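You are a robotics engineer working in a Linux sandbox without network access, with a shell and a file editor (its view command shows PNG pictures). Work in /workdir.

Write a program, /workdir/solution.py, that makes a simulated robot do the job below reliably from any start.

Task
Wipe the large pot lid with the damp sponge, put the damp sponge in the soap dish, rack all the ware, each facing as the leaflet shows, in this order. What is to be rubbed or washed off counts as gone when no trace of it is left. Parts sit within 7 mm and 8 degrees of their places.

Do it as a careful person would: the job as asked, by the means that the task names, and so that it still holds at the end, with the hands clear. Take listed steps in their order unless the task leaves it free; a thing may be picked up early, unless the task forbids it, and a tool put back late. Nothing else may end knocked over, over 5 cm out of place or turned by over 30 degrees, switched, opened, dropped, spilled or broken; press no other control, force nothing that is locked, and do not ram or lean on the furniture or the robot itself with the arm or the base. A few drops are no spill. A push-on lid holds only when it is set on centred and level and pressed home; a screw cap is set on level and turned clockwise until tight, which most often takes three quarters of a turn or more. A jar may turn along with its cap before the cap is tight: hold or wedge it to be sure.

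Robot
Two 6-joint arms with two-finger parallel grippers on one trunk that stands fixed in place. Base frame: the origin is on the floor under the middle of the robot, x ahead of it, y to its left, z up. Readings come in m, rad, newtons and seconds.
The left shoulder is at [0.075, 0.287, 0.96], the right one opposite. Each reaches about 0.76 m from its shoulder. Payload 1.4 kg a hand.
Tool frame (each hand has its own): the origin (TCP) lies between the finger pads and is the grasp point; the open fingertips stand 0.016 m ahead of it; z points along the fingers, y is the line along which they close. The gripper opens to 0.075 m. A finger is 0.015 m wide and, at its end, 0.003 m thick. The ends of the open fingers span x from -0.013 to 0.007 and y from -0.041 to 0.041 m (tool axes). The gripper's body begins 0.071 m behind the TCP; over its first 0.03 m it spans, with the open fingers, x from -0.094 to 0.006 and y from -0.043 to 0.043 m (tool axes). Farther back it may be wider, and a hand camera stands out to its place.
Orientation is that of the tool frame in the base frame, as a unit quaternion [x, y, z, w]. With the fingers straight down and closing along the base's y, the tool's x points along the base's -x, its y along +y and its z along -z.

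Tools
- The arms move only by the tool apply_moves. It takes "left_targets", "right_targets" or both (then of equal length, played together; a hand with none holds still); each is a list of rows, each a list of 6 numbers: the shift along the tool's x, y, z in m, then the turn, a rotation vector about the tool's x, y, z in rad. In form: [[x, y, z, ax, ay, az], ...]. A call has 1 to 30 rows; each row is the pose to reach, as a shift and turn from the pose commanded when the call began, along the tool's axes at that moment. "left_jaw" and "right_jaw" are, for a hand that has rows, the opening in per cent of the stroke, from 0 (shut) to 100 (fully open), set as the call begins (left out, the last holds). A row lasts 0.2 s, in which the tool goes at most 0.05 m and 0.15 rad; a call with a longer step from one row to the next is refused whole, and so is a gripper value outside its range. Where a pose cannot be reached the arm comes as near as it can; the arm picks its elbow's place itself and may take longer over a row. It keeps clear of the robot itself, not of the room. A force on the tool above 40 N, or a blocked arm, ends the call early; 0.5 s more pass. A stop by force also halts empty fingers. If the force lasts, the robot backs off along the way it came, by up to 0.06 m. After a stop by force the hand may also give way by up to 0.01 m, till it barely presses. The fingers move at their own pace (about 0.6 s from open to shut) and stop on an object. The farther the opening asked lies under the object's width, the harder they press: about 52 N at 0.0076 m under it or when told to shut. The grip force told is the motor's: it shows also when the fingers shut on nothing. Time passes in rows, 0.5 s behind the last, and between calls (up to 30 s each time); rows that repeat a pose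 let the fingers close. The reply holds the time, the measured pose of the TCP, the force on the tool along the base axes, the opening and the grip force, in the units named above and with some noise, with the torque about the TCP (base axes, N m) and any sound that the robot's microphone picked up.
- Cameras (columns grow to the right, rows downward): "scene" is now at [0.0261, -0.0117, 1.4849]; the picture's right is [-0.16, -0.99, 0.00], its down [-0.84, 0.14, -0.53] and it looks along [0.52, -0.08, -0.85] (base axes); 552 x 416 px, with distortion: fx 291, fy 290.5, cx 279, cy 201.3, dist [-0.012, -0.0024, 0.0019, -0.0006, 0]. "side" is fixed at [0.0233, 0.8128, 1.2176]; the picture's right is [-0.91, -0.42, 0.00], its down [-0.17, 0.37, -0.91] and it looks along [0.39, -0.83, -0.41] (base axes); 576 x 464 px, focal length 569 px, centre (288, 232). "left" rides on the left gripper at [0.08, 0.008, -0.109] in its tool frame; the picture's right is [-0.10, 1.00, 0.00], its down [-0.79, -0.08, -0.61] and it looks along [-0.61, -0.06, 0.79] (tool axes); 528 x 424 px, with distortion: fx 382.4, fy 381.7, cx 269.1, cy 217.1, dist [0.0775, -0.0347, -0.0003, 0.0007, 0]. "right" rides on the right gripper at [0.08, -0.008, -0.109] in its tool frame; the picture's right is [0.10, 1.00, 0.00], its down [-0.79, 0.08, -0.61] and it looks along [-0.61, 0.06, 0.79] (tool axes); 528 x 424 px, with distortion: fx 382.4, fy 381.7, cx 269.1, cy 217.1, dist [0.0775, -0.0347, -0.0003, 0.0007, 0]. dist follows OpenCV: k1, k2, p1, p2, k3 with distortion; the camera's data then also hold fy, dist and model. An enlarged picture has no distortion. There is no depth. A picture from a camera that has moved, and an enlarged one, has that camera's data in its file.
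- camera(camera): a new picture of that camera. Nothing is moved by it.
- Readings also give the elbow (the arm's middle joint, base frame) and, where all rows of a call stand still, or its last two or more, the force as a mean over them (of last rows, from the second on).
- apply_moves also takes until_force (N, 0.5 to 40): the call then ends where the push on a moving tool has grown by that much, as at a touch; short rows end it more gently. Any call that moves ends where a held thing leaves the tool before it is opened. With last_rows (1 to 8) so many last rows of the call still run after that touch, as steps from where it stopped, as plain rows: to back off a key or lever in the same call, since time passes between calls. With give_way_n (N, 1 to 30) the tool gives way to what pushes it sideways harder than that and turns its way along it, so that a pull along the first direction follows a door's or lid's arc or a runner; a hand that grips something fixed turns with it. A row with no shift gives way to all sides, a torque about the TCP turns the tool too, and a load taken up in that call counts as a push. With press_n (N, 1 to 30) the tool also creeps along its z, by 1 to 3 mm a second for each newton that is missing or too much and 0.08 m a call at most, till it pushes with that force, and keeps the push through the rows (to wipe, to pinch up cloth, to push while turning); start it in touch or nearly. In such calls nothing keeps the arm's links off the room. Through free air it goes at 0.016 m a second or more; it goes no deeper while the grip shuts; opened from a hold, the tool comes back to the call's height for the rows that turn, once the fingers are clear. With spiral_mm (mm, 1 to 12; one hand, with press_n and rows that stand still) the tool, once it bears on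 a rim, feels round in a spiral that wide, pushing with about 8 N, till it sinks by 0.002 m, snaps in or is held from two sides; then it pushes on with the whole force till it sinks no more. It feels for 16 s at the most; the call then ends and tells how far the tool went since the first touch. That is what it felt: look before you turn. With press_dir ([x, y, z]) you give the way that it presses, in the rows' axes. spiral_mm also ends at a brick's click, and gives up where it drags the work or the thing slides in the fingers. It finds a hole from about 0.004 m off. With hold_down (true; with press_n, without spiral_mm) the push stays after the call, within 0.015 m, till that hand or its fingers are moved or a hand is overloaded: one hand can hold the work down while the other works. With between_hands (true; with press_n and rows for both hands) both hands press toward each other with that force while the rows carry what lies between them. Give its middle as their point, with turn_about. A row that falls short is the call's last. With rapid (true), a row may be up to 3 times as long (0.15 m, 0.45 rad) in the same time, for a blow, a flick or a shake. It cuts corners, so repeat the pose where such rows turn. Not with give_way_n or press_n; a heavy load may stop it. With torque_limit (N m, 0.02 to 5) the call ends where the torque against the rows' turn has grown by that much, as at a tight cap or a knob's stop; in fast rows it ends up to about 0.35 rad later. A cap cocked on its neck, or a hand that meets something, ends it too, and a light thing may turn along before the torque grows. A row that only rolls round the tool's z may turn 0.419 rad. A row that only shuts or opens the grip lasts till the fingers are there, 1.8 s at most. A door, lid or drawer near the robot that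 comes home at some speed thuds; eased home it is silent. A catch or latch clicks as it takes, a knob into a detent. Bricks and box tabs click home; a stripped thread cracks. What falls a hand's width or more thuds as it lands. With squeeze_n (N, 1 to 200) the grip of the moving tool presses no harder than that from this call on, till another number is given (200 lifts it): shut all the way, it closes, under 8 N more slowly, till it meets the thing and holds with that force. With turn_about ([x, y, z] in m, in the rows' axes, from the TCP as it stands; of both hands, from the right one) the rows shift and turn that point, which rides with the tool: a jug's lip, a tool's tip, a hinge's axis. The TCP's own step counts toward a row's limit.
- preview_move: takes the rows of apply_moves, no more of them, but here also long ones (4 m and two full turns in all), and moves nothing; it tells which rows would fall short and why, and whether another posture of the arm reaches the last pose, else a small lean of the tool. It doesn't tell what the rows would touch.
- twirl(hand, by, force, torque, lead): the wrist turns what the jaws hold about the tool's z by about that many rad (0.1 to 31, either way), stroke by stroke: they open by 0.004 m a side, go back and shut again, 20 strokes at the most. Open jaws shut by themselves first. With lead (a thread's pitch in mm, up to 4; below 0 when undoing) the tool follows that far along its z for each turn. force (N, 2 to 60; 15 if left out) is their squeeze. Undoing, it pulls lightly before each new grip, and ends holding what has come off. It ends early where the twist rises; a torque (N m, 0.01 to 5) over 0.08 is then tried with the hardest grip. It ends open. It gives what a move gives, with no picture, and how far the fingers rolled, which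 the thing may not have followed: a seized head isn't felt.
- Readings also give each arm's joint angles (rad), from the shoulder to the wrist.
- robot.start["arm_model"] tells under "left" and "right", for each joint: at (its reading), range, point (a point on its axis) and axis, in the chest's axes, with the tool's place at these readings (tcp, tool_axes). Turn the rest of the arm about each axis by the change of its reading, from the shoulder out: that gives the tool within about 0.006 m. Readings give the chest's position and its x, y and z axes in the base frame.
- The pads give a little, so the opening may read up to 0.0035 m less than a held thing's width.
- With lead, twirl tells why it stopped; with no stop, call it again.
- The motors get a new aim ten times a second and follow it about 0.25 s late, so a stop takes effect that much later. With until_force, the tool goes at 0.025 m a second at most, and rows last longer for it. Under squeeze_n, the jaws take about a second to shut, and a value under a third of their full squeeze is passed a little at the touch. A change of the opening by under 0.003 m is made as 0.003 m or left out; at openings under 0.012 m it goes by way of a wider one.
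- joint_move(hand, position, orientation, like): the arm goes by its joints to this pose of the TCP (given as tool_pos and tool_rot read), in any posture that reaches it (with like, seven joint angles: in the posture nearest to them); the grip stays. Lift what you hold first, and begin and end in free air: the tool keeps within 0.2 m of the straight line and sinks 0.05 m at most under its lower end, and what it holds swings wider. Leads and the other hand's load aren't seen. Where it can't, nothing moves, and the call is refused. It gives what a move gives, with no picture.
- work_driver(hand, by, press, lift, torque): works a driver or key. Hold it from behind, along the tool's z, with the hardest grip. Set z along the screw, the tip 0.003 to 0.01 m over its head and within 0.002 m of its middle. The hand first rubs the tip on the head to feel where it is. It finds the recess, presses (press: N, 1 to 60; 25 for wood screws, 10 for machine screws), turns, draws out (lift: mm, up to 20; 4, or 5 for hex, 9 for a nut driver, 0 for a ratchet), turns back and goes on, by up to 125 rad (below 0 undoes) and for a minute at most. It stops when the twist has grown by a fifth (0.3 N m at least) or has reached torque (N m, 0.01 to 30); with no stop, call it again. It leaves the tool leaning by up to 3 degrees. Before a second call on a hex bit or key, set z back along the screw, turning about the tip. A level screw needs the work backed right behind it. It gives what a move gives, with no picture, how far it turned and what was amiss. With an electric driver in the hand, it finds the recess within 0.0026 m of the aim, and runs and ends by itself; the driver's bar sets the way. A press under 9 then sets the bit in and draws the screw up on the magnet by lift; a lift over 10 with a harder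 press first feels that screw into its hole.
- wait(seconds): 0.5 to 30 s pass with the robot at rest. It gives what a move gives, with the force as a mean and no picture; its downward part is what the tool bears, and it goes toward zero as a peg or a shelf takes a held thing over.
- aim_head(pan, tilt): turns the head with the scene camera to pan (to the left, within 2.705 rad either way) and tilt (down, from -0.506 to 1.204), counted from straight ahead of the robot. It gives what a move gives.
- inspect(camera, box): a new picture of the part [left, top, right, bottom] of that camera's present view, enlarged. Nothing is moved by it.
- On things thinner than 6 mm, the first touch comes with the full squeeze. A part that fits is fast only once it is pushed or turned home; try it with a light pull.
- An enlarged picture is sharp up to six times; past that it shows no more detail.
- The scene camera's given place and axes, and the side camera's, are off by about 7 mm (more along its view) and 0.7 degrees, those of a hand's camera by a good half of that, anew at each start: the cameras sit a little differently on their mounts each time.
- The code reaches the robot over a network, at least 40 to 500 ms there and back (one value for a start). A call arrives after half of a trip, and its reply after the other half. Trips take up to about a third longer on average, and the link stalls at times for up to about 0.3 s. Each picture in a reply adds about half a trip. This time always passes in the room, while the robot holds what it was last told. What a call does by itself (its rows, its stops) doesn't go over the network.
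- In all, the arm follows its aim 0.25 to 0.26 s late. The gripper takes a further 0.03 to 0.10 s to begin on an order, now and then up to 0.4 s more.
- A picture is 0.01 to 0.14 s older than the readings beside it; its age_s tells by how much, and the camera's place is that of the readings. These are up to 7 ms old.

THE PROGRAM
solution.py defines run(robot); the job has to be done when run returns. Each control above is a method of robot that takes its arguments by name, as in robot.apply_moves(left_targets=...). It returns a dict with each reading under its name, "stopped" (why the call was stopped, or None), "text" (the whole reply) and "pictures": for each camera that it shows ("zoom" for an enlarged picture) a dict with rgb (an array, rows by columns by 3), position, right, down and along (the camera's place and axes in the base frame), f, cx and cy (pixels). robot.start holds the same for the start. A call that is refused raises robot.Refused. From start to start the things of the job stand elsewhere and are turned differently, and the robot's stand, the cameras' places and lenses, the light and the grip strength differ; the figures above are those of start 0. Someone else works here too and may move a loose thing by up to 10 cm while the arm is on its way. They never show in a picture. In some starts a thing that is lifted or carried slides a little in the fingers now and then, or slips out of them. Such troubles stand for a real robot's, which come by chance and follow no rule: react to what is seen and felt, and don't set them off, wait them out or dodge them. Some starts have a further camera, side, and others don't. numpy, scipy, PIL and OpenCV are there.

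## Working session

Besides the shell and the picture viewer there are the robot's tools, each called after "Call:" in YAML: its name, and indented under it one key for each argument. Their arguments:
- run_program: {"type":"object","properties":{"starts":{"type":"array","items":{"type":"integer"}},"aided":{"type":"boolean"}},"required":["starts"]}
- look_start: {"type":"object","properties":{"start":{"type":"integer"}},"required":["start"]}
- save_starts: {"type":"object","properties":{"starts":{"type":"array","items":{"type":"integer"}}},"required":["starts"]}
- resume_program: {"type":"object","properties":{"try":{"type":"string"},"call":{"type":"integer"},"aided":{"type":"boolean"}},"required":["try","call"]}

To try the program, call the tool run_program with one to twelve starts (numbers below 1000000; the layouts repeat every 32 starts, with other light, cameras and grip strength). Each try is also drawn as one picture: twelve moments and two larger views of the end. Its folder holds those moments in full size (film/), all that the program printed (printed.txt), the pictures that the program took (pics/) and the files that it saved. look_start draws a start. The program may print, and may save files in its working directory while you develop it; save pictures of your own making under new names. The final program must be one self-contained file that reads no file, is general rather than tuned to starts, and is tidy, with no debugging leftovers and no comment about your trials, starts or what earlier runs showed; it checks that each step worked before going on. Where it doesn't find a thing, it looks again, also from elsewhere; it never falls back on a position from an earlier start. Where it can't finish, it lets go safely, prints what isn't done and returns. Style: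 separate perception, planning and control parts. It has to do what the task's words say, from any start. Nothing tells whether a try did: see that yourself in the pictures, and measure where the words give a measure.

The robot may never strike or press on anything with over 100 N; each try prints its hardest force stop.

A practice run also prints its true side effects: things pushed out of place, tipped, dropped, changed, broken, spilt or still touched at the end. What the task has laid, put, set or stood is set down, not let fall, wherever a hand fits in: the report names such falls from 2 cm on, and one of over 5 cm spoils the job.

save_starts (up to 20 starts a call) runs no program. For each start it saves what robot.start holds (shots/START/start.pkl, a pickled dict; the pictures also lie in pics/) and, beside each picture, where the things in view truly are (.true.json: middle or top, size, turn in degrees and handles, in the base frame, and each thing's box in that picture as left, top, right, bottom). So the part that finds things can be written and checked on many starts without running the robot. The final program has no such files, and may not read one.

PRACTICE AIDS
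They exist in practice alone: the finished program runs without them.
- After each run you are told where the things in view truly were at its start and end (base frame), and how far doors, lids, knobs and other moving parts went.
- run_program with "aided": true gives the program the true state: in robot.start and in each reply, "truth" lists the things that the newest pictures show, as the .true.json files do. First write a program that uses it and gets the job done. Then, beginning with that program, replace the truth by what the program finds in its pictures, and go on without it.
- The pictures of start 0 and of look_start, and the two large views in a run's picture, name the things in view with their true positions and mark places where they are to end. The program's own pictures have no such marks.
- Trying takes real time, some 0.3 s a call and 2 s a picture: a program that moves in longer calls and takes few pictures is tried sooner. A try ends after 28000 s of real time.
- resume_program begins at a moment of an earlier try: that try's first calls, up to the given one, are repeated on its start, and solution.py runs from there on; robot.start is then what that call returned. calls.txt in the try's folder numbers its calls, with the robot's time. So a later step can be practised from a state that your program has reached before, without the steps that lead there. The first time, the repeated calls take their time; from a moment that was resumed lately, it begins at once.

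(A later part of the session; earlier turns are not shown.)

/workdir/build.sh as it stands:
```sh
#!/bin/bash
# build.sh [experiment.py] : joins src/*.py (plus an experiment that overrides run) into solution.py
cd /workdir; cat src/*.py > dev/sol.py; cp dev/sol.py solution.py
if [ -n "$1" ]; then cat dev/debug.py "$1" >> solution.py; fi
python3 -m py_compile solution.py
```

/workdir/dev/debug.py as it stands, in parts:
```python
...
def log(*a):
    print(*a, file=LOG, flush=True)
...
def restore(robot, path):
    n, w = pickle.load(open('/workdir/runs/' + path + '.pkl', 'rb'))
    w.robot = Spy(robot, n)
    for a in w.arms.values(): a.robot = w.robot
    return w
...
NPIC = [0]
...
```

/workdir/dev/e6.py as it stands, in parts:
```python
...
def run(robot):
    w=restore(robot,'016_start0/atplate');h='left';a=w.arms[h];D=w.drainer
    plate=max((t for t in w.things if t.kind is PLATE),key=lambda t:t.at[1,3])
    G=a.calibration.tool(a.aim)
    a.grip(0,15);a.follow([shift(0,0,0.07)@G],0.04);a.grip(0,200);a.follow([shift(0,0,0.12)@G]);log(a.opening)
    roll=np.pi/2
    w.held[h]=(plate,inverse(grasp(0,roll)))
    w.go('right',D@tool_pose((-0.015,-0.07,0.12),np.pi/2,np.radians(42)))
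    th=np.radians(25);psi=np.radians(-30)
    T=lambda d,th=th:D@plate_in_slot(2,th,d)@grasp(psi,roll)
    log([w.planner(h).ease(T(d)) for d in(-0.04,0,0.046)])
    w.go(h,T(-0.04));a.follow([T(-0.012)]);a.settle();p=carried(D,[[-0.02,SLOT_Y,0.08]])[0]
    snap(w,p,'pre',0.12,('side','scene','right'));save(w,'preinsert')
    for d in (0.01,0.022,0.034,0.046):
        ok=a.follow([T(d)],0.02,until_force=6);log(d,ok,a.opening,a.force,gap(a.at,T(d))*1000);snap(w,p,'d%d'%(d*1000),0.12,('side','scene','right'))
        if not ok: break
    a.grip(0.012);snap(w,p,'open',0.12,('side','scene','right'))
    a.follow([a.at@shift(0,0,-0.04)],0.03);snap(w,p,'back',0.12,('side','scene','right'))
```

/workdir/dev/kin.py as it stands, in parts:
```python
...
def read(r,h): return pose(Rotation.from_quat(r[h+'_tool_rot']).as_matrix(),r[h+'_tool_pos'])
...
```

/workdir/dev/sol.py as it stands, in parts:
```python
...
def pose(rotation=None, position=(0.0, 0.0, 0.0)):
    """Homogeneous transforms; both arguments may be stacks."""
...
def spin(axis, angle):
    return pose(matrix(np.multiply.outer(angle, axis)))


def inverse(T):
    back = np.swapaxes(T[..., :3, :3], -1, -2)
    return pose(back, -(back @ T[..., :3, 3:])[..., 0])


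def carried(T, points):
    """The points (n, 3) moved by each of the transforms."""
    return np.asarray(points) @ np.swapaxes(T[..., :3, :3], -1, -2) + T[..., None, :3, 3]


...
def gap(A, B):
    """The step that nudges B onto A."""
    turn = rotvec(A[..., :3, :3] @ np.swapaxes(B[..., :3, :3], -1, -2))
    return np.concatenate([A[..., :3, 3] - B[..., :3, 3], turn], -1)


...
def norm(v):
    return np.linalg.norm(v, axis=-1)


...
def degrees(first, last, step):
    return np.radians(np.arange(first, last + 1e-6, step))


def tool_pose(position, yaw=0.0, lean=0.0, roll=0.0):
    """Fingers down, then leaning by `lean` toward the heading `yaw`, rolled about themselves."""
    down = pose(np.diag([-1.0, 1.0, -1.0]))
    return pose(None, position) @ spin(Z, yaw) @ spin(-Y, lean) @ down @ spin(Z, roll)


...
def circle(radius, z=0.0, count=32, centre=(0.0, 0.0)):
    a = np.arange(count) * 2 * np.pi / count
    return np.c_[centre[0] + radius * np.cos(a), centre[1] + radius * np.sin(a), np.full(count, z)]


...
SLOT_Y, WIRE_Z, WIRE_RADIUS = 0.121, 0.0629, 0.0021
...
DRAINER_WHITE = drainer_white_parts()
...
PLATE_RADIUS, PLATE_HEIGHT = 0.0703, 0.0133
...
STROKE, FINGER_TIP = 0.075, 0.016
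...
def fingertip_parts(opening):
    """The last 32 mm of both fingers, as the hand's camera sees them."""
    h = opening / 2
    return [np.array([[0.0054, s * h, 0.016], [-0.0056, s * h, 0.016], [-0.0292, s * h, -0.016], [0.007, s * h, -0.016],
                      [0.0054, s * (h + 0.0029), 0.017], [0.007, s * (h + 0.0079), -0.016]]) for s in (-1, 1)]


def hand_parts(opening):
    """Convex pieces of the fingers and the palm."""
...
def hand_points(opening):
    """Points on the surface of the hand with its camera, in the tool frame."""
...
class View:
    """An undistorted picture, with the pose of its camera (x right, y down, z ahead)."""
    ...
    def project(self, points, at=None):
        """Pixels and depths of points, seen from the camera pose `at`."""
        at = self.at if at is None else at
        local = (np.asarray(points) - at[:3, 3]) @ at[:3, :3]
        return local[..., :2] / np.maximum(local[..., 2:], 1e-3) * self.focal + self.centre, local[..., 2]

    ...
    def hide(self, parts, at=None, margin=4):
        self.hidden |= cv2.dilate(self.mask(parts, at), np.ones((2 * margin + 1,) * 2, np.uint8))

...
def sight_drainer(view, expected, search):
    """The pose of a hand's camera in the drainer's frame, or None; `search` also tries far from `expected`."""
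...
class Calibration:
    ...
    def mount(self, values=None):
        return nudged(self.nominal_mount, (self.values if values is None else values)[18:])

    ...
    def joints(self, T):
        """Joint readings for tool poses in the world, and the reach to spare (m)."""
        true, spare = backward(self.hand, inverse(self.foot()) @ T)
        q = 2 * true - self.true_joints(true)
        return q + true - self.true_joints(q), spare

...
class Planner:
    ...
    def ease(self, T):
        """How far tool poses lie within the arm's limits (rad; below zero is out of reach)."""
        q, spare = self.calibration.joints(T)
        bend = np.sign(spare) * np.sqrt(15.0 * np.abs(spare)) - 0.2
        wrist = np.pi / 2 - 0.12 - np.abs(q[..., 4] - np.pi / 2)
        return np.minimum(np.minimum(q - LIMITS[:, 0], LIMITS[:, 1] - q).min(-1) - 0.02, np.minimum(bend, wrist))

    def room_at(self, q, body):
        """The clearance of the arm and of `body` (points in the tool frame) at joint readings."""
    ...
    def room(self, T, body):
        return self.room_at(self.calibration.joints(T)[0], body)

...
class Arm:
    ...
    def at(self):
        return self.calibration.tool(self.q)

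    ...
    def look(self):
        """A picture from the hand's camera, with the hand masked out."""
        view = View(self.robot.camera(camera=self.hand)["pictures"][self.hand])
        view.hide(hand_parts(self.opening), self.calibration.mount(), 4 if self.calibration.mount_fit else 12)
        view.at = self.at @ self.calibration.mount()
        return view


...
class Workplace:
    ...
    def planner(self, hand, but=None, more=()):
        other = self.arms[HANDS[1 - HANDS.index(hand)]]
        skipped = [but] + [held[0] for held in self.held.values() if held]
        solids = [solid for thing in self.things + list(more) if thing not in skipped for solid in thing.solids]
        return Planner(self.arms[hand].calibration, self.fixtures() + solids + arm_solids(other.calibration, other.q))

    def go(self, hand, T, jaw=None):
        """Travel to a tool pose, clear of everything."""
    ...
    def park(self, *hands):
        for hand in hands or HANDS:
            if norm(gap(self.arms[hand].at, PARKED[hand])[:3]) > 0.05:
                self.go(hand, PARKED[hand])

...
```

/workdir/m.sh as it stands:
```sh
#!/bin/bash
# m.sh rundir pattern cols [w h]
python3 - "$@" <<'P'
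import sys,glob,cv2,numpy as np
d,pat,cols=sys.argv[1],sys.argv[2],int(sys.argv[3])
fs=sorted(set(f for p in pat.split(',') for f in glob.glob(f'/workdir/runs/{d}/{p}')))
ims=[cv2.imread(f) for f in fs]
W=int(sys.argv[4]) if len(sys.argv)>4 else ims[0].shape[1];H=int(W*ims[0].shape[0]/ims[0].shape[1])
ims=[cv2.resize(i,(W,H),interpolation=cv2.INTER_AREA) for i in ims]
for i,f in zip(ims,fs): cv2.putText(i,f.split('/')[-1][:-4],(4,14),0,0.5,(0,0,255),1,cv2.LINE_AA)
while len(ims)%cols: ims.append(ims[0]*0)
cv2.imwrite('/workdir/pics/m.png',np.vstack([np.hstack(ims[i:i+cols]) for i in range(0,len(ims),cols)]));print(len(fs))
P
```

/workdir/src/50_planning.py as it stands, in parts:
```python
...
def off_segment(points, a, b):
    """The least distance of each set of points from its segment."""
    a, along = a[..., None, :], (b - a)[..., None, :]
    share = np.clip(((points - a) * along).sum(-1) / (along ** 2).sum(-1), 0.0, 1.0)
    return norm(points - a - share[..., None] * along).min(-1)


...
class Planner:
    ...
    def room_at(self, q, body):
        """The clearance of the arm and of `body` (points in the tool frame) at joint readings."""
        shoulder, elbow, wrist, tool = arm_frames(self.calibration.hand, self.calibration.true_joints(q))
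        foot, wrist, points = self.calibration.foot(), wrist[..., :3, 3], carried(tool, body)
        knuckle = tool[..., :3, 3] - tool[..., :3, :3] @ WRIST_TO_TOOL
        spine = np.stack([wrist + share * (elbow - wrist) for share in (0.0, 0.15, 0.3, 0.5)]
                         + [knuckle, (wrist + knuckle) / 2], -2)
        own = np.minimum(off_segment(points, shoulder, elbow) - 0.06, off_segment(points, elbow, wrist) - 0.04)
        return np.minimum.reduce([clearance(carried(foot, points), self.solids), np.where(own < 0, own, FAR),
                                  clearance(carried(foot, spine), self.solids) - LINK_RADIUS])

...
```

View /workdir/start0/pics/000_scene.png

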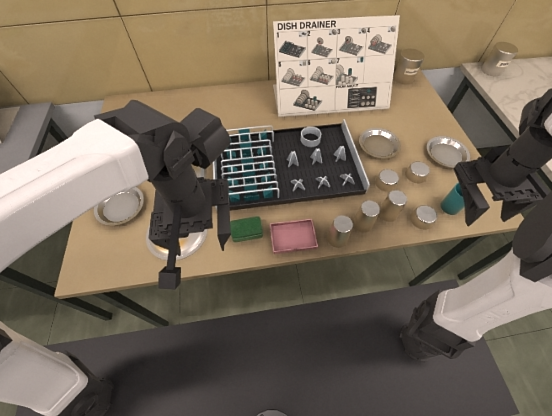

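View /workdir/start0/pics/000_side.png

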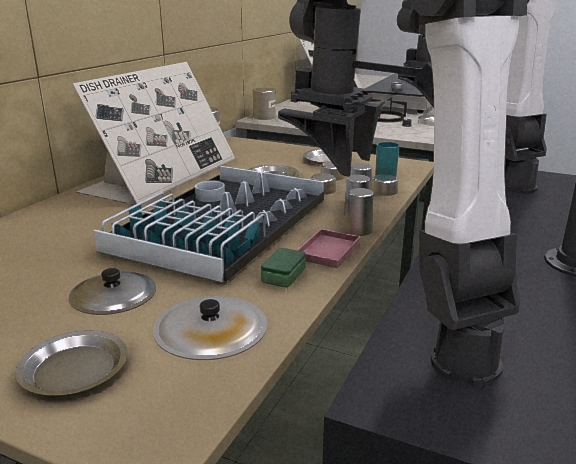

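```bash
cd /workdir && ls pics runs runs/015_start0 | head -120; cat dev/off.py dev/t19.py; cat runs/015_start0/log.txt | head -30
```

```text
pics:
a.png
b.png
l.png
m.png
m0.png
m1.png
m2.png
m3.png

runs:
001_start0
004_start0
005_start0
006_start0
007_start0
008_start0
009_start0
010_start0
010_start16
010_start18
011_start0
012_start0
012_start1
012_start10
012_start11
012_start2
012_start3
012_start4
012_start5
012_start6
012_start7
012_start8
012_start9
013_start12
013_start13
013_start14
013_start15
013_start16
013_start17
013_start18
013_start19
013_start20
013_start21
013_start22
013_start23
014_start24
014_start25
014_start26
014_start27
014_start28
014_start29
014_start30
014_start31
015_start0
016_start0
017_start0

runs/015_start0:
calibrated.pkl
calls.txt
film
film.png
log.txt
pics
printed.txt
solution.py
from sol import *
import pickle,time
np.set_printoptions(precision=2,suppress=True,linewidth=200)
L=pickle.load(open('/workdir/dev/layouts.pkl','rb'));K={k.name:k for k in KINDS}
ST=pickle.load(open('/workdir/shots/0/start.pkl','rb'))
class R: start=ST
def world(s):
    w=Workplace(R);w.drainer=L[s][0];w.things=[Thing(K[n],at) for n,at in L[s][1]]
    for h,a in w.arms.items(): a.q=a.aim=a.calibration.joints(PARKED[h])[0]
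    return w
from off import *
def plate_in_slot(k,th,d):
    xc=(SLOTS[k][0]+SLOTS[k][1])/2
    return shift(xc,SLOT_Y,WIRE_Z)@spin(Y,np.pi/2-th)@shift(d-PLATE_RADIUS,0,-0.00665)
def grasp(psi,roll): return spin(Z,psi)@tool_pose((-0.0625,0,0.0127),0,np.pi/2,roll)@shift(0,0,-FINGER_TIP)
for s in range(32):
    w=world(s);o=''
    for h in HANDS:
        pl=w.planner(h);o+=' | '+h
        for k in (2,3,4):
            res='  -   '
            for th in degrees(0,60,2.5):
                psi=degrees(-80,80,5)
                e=np.max([pl.ease(w.drainer@plate_in_slot(k,th,0.046)@grasp(psi,r)) for r in (np.pi/2,-np.pi/2)],0)
                if e.max()>0.02: res='%2d/%3d'%(round(np.degrees(th)),round(np.degrees(psi[e.argmax()])));break
            o+='  '+res
    print('%2d'%s,w.drainer[:2,3],o)
cutlery cup [ 379.07 -584.15   -0.  ] -2
soap dish [ 356.58 -104.7     0.01] -92
sponge [394.29  19.51   0.  ] -88
plate [534.74 378.37  -0.01] 1
plate [ 579.76 -673.95    0.  ] 0
large lid [425.09 212.43   0.01] 0
bowl [ 354.79 -484.39    0.  ] 0
tumbler [ 336.89 -226.74   -0.  ] 1
bowl [ 496.12 -427.25    0.  ] -1
bowl [ 511.62 -534.43    0.  ] -1
tumbler [ 370.17 -310.91   -0.  ] -1
tumbler [ 391.62 -395.21    0.  ] 0
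plate [ 652.48 -459.97   -0.  ] -1
small lid [625.98 195.23   0.  ] 0
left [-18.16  12.1    1.95  10.53 -11.61  -1.38   3.12  -8.87   3.41 -32.2    3.06 -18.52  -0.     0.36   1.21   3.98  14.23   0.     1.05  -2.48   1.68  -2.69   0.92   3.22]
right [-13.8   15.63   2.9   -4.79 -10.01  -2.38  -5.34 -13.9    9.67 -13.37   1.5   10.9   -0.     1.13   0.51   6.67   2.56   0.     2.48  -1.18  -2.45  -2.09   2.59  -4.05]
SAVED calibrated call 58 t 123.8
```

```bash
cd /workdir && python3 - <<'P'
import re
s=open('dev/e6.py').read()
s=s.replace("    w.go('right',D@tool_pose((-0.015,-0.07,0.12),np.pi/2,np.radians(42)))\n","""    for yaw in (1.4,1.2,1.0,0.8,0.6):
        O=D@tool_pose((-0.015-0.12*np.cos(yaw),SLOT_Y-0.19*np.sin(yaw),0.12),yaw,np.radians(42))
        if w.planner('right').ease(O)>0: w.go('right',O);log('obs',yaw);break
""")
open('dev/e6.py','w').write(s)
P
./build.sh dev/e6.py
```

```text
(no output)
```

Call:
resume_program:
  try: "016_start0"
  call: 75

```text
start 0: the program crashed; ended at 151 s after 4 calls; force stops 0; side effects: drainer plate is still touched; picture: runs/018_start0/film.png
truly, at the start (base frame, m): 
truly, at the end (base frame, m): 
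Traceback (most recent call last):
  File "solution.py", line 1225, in run
    if w.planner('right').ease(O)>0: w.go('right',O);log('obs',yaw);break
                                     ~~~~^^^^^^^^^^^
  File "solution.py", line 1077, in go
    arm.travel(planner.route(arm.aim, arm.calibration.joints(T)[0], body), jaw)
               ~~~~~~~~~~~~~^^^^^^^^^^^^^^^^^^^^^^^^^^^^^^^^^^^^^^^^^^^^^
  File "solution.py", line 920, in route
    raise Trouble("no clear way for the arm")
solx.Trouble: no clear way for the arm
```

```bash
cd /workdir/dev && cat >> off.py <<'P'
import sys,types
import sol as _s
_m=types.ModuleType('solx');sys.modules['solx']=_m
_m.__dict__.update({k:v for k,v in _s.__dict__.items() if isinstance(v,type)});_m._kind=lambda n:K[n]
def load(p): return pickle.load(open('/workdir/runs/'+p+'.pkl','rb'))[1]
P
cat > t20.py <<'P'
from off import *
w=load('016_start0/atplate');D=w.drainer
pl=w.planner('right');a=w.arms['right']
for yaw in (1.4,1.2,1.0,0.8,0.6):
    O=D@tool_pose((-0.015-0.12*np.cos(yaw),SLOT_Y-0.19*np.sin(yaw),0.12),yaw,np.radians(42))
    print(yaw,pl.ease(O),pl.room(O,hand_points(STROKE)),a.calibration.joints(O)[0])
print(a.aim,pl.room_at(a.aim,hand_points(STROKE)))
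P
python3 t20.py
```

```text
1.4 0.3720992495049766 -0.010196531726403765 [ 0.03  1.04  0.81  1.12  0.85 -1.3 ]
1.2 0.7943848814884935 -0.010690229883579299 [ 0.07  0.78  1.29  0.71  0.91 -1.01]
1.0 0.9082373621822228 -0.00939969143923568 [ 0.13  0.62  1.59  0.41  1.03 -0.73]
0.8 1.069368178255179 -0.003180196910256096 [ 0.22  0.52  1.77  0.21  1.19 -0.46]
0.6 1.0141088727893304 0.03860080537795792 [ 0.33  0.47  1.87  0.1   1.39 -0.2 ]
[-1.15  0.37  1.38  1.4   1.58 -0.07] -0.001474278411528411
```

```bash
cd /workdir && python3 - <<'P'
s=open('src/50_planning.py').read()
s=s.replace("""        own = np.minimum(off_segment(points, shoulder, elbow) - 0.06, off_segment(points, elbow, wrist) - 0.04)
""","""        front = points[..., body[:, 2] > -0.15, :]
        own = np.minimum(off_segment(front, shoulder, elbow) - 0.06, off_segment(front, elbow, wrist) - 0.04)
""")
open('src/50_planning.py','w').write(s)
s=open('dev/e6.py').read()
s=s.replace("if w.planner('right').ease(O)>0:","if w.planner('right').ease(O)>0 and w.planner('right').room(O,hand_points(STROKE))>0.02:")
open('dev/e6.py','w').write(s)
P
./build.sh dev/e6.py; cd dev; python3 t20.py
```

```text
1.4 0.3720992495049766 0.04251910514000425 [ 0.03  1.04  0.81  1.12  0.85 -1.3 ]
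1.2 0.7943848814884935 0.04582368349933739 [ 0.07  0.78  1.29  0.71  0.91 -1.01]
1.0 0.9082373621822228 0.049999999999999996 [ 0.13  0.62  1.59  0.41  1.03 -0.73]
0.8 1.069368178255179 0.04537540174944453 [ 0.22  0.52  1.77  0.21  1.19 -0.46]
0.6 1.0141088727893304 0.03860080537795792 [ 0.33  0.47  1.87  0.1   1.39 -0.2 ]
[-1.15  0.37  1.38  1.4   1.58 -0.07] 0.049999999999999996
```

Call:
resume_program:
  try: "016_start0"
  call: 75

```text
start 0: the program ran to its end; ended at 177 s after 30 calls; force stops 0; side effects: none; picture: runs/019_start0/film.png
truly, at the start (base frame, m): 
truly, at the end (base frame, m): 
SAVED preinsert call 89
```

```bash
cd /workdir && cat runs/019_start0/log.txt; ./m.sh 019_start0 'd0*.png' 1 1200
```

```text
0.002
obs 1.4
[np.float64(0.6379309646203253), np.float64(0.6550690187448633), np.float64(0.6377025724167933)]
SAVED preinsert call 89 t 166.2
0.01 True 0.002 [ 1.1 -0.8 -0.9] [-3.14  0.88 -0.15  1.64  5.16  7.26]
  call 94 apply_moves t 171.3 stopped in row 4 (left hand): the force on the tool changed by as much as was asked; the commanded pose now lies on the row's line, as far along as the tool got ["stopped in row 4 (left hand): the force on the tool changed by as much as was asked; the commanded pose now lies on the row's line, as far along as the tool got"]
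0.022 False 0.002 [-2.1  1.8  4.3] [-6.59  1.27  9.34 -8.58  5.    5.84]
5
```

View /workdir/pics/m.png

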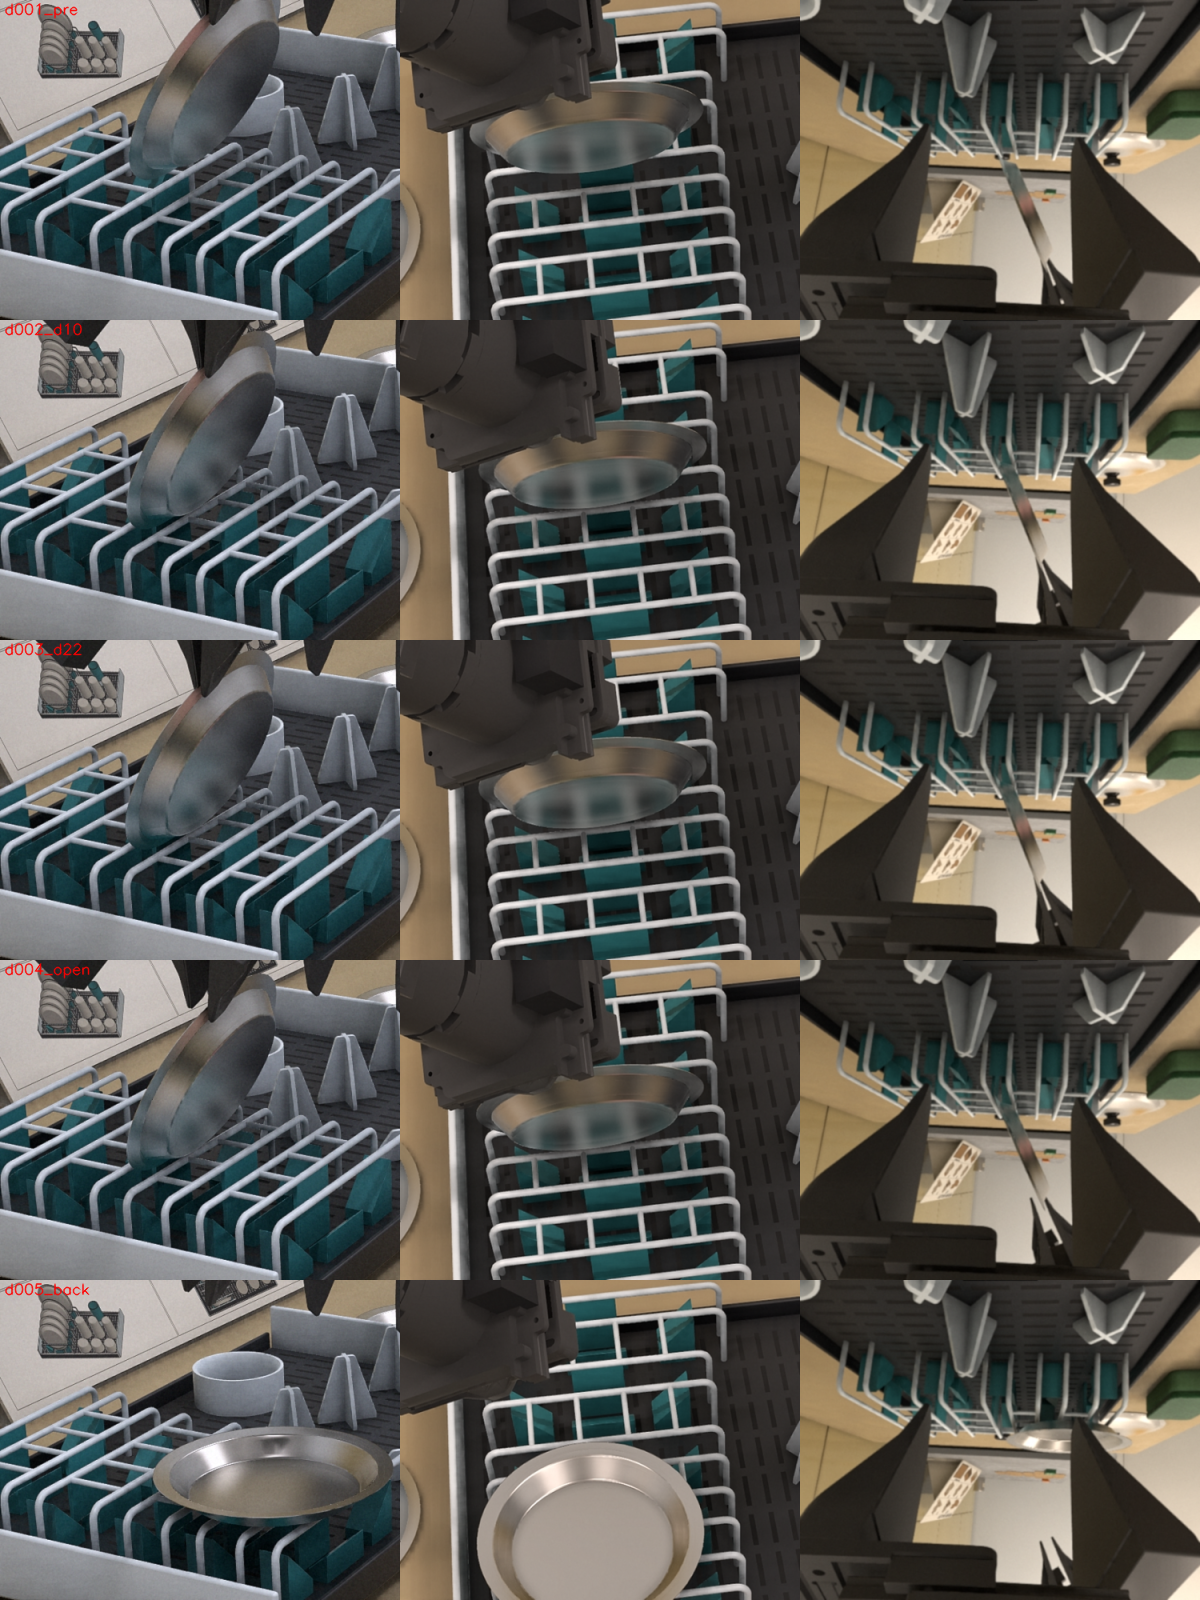

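```bash
cd /workdir && ls runs/019_start0/pics | head -40; cat runs/019_start0/calls.txt | tail -32 | cut -c1-150
```

```text
096_left.json
096_left.png
110_zoom.json
110_zoom.png
111_zoom.json
111_zoom.png
112_right.json
112_right.png
114_zoom.json
114_zoom.png
115_zoom.json
115_zoom.png
116_right.json
116_right.png
118_zoom.json
118_zoom.png
119_zoom.json
119_zoom.png
120_right.json
120_right.png
122_zoom.json
122_zoom.png
123_zoom.json
123_zoom.png
124_right.json
124_right.png
127_zoom.json
127_zoom.png
128_zoom.json
128_zoom.png
129_right.json
129_right.png
74 143.2 s inspect
75 143.5 s camera
76 144.8 s apply_moves
77 147.3 s apply_moves
78 148.7 s apply_moves
79 150.3 s apply_moves
80 156.4 s apply_moves
81 161.5 s apply_moves
82 162.8 s apply_moves
83 163.6 s apply_moves
84 164.5 s apply_moves
85 165.4 s apply_moves
86 166.2 s apply_moves
87 166.3 s inspect
88 166.6 s inspect
89 166.9 s camera
90 169.1 s apply_moves
91 169.2 s inspect
92 169.5 s inspect
93 169.7 s camera
94 171.3 s apply_moves
95 171.5 s inspect
96 171.7 s inspect
97 171.9 s camera
98 173.1 s apply_moves
99 173.2 s inspect
100 173.4 s inspect
101 173.6 s camera
102 175.8 s apply_moves
103 176.0 s inspect
104 176.2 s inspect
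105 176.4 s camera
```

```bash
cd /workdir/dev && cat >> off.py <<'P'
import json
def pic(run,name):
    p=json.load(open(f'/workdir/runs/{run}/pics/{name}.json'));p['rgb']=cv2.imread(f'/workdir/runs/{run}/pics/{name}.png')[:,:,::-1];return View(p)
def dots(im,v,P,c,k=1,r=1):
    for u in v.project(P)[0]: cv2.circle(im,(int((u[0]+.5)*k*16-8),int((u[1]+.5)*k*16-8)),int(16*r),c,-1,cv2.LINE_AA,4)
P
cat > t21.py <<'P'
from off import *
w=load('019_start0/preinsert');D=w.drainer;a=w.arms['right'];l=w.arms['left']
v=pic('019_start0','112_right');v.at=a.at@a.calibration.mount()
v.hide(hand_parts(a.opening),a.calibration.mount(),4)
f=sight_drainer(v,inverse(D)@v.at,False);print(f and (f.share,gap(D@f.at,v.at)*1000))
if f:v.at=D@f.at
k=4
im=cv2.resize(v.rgb[:,:,::-1],None,fx=k,fy=k,interpolation=cv2.INTER_CUBIC)
P=l.at@w.held['left'][1]
dots(im,v,carried(P,circle(PLATE_RADIUS,0.0127,90)),(0,0,255),k);dots(im,v,carried(P,circle(0.05,0,90)),(0,255,0),k)
for p in DRAINER_WHITE[:70]: dots(im,v,carried(D,p[::6]),(255,0,0),k)
for p in fingertip_parts(0.002): dots(im,v,carried(l.at,p),(0,255,255),k,2)
cv2.imwrite('../pics/a.png',im[110*k:400*k,150*k:420*k][::-1,::-1])
P
python3 t21.py
```

```text
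(0.8536269430051814, array([ 1.21, -1.23,  0.67, -2.55,  5.24,  3.16]))
```

View /workdir/pics/a.png

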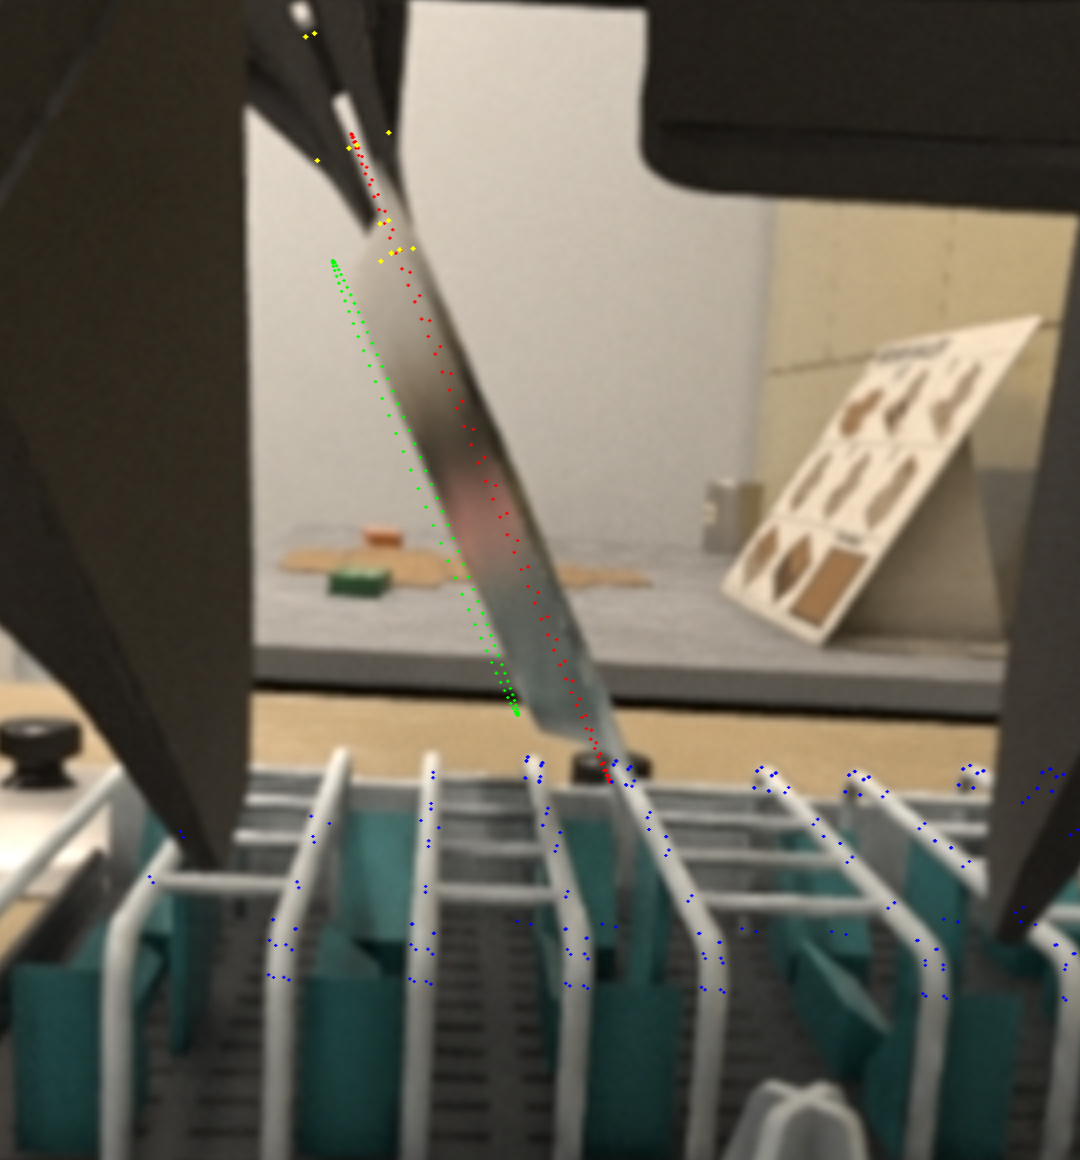

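```bash
cd /workdir/dev && cat > t21.py <<'P'
from off import *
ims=[]
for n in ('116_right','120_right'):
    v=pic('019_start0',n);k=6
    im=cv2.resize(v.rgb[:,:,::-1],None,fx=k,fy=k,interpolation=cv2.INTER_CUBIC)
    ims.append(im[110*k:260*k,220*k:330*k][::-1,::-1])
cv2.imwrite('../pics/a.png',np.hstack(ims))
cv2.imwrite('../pics/b.png',np.hstack([cv2.imread('../runs/019_start0/pics/%s.png'%n)[:416] for n in ('118_zoom','119_zoom')]))
P
python3 t21.py
```

```text
(no output)
```

View /workdir/pics/a.png

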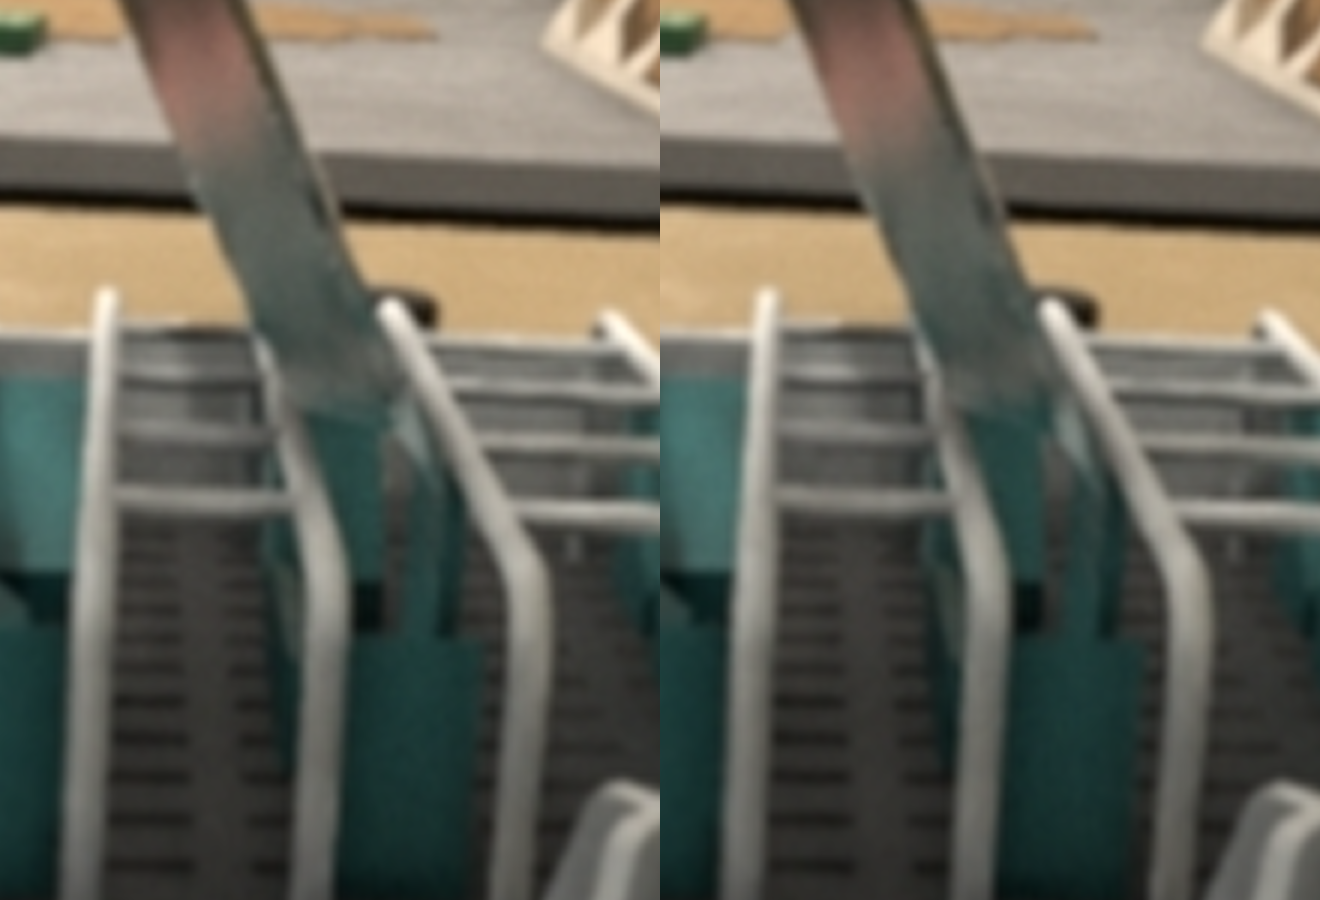

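```bash
cd /workdir && cat > dev/e7.py <<'P'
def look_from(w,h,target,direction,dist):
    a=w.arms[h];pl=w.planner(h);M=a.calibration.mount();d=np.array(direction,float);d/=norm(d)
    u=np.cross(d,[0.1,0.2,1]);u/=norm(u);R=np.array([u,np.cross(d,u),d]).T
    C=pose(R,np.array(target)-d*dist)@spin(Z,degrees(0,355,5))@spin(X,-0.25)
    T=w.drainer@C@inverse(M);e=np.minimum(pl.ease(T),0.3);r=pl.room(T,hand_points(STROKE))
    ok=(e>0)&(r>0.015)
    if not ok.any(): log('none',h,direction);return None
    w.go(h,T[np.argmax(np.where(ok,e+r*10,-9))]);return True
def run(robot):
    w=restore(robot,'015_start0/calibrated');out=[]
    for h,t,d,dist in (('left',(-0.013,SLOT_Y,0.04),(0,0,-1),0.24),('left',(0.07,SLOT_Y,0.04),(0.25,0,-1),0.24),('left',(0,SLOT_Y,0.04),(1,0,-1),0.24),('left',(0.0,SLOT_Y,0.04),(0.5,-0.7,-1),0.24),
        ('right',(-0.013,SLOT_Y,0.04),(0,1,-0.45),0.24),('right',(-0.013,SLOT_Y,0.04),(0,1,-1),0.24),('right',(0.06,SLOT_Y,0.04),(0.2,1,-0.8),0.24)):
        if h=='right': w.park('left')
        if not look_from(w,h,t,d,dist): continue
        a=w.arms[h];v=a.look();f=sight_drainer(v,inverse(w.drainer)@v.at,False)
        if f: v.at=w.drainer@f.at
        u=v.project(carried(w.drainer,[t])[0])[0]
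        for hw in (130,):
            z=View(w.robot.inspect(camera=h,box=[int(max(0,u[0]-hw)),int(max(0,u[1]-.8*hw)),int(u[0]+hw),int(u[1]+.8*hw)])['pictures']['zoom']);z.at=inverse(w.drainer)@v.at@inverse(v.told)@z.told
            out.append((z.rgb,z.focal,z.centre,z.at));NPIC[0]+=1;cv2.imwrite('d%03d.png'%NPIC[0],z.rgb[:,:,::-1])
        for dx in (-1,1):
          for dy in (-1,1):
            hw=50;c=u+[dx*45,dy*36]
            z=View(w.robot.inspect(camera=h,box=[int(max(0,c[0]-hw)),int(max(0,c[1]-.8*hw)),int(c[0]+hw),int(c[1]+.8*hw)])['pictures']['zoom']);z.at=inverse(w.drainer)@v.at@inverse(v.told)@z.told
            out.append((z.rgb,z.focal,z.centre,z.at))
    pickle.dump(out,open('views.pkl','wb'))
P
./build.sh dev/e7.py
```

```text
(no output)
```

Call:
resume_program:
  try: "015_start0"
  call: 58

```text
start 0: the program ran to its end; ended at 162 s after 37 calls; force stops 0; side effects: none; picture: runs/020_start0/film.png
truly, at the start (base frame, m): 
truly, at the end (base frame, m):
```

```bash
cd /workdir && cat runs/020_start0/log.txt; ./m.sh 020_start0 'd0*.png' 2 800
```

```text
none left (0, 0, -1)
none left (0.25, 0, -1)
5
```

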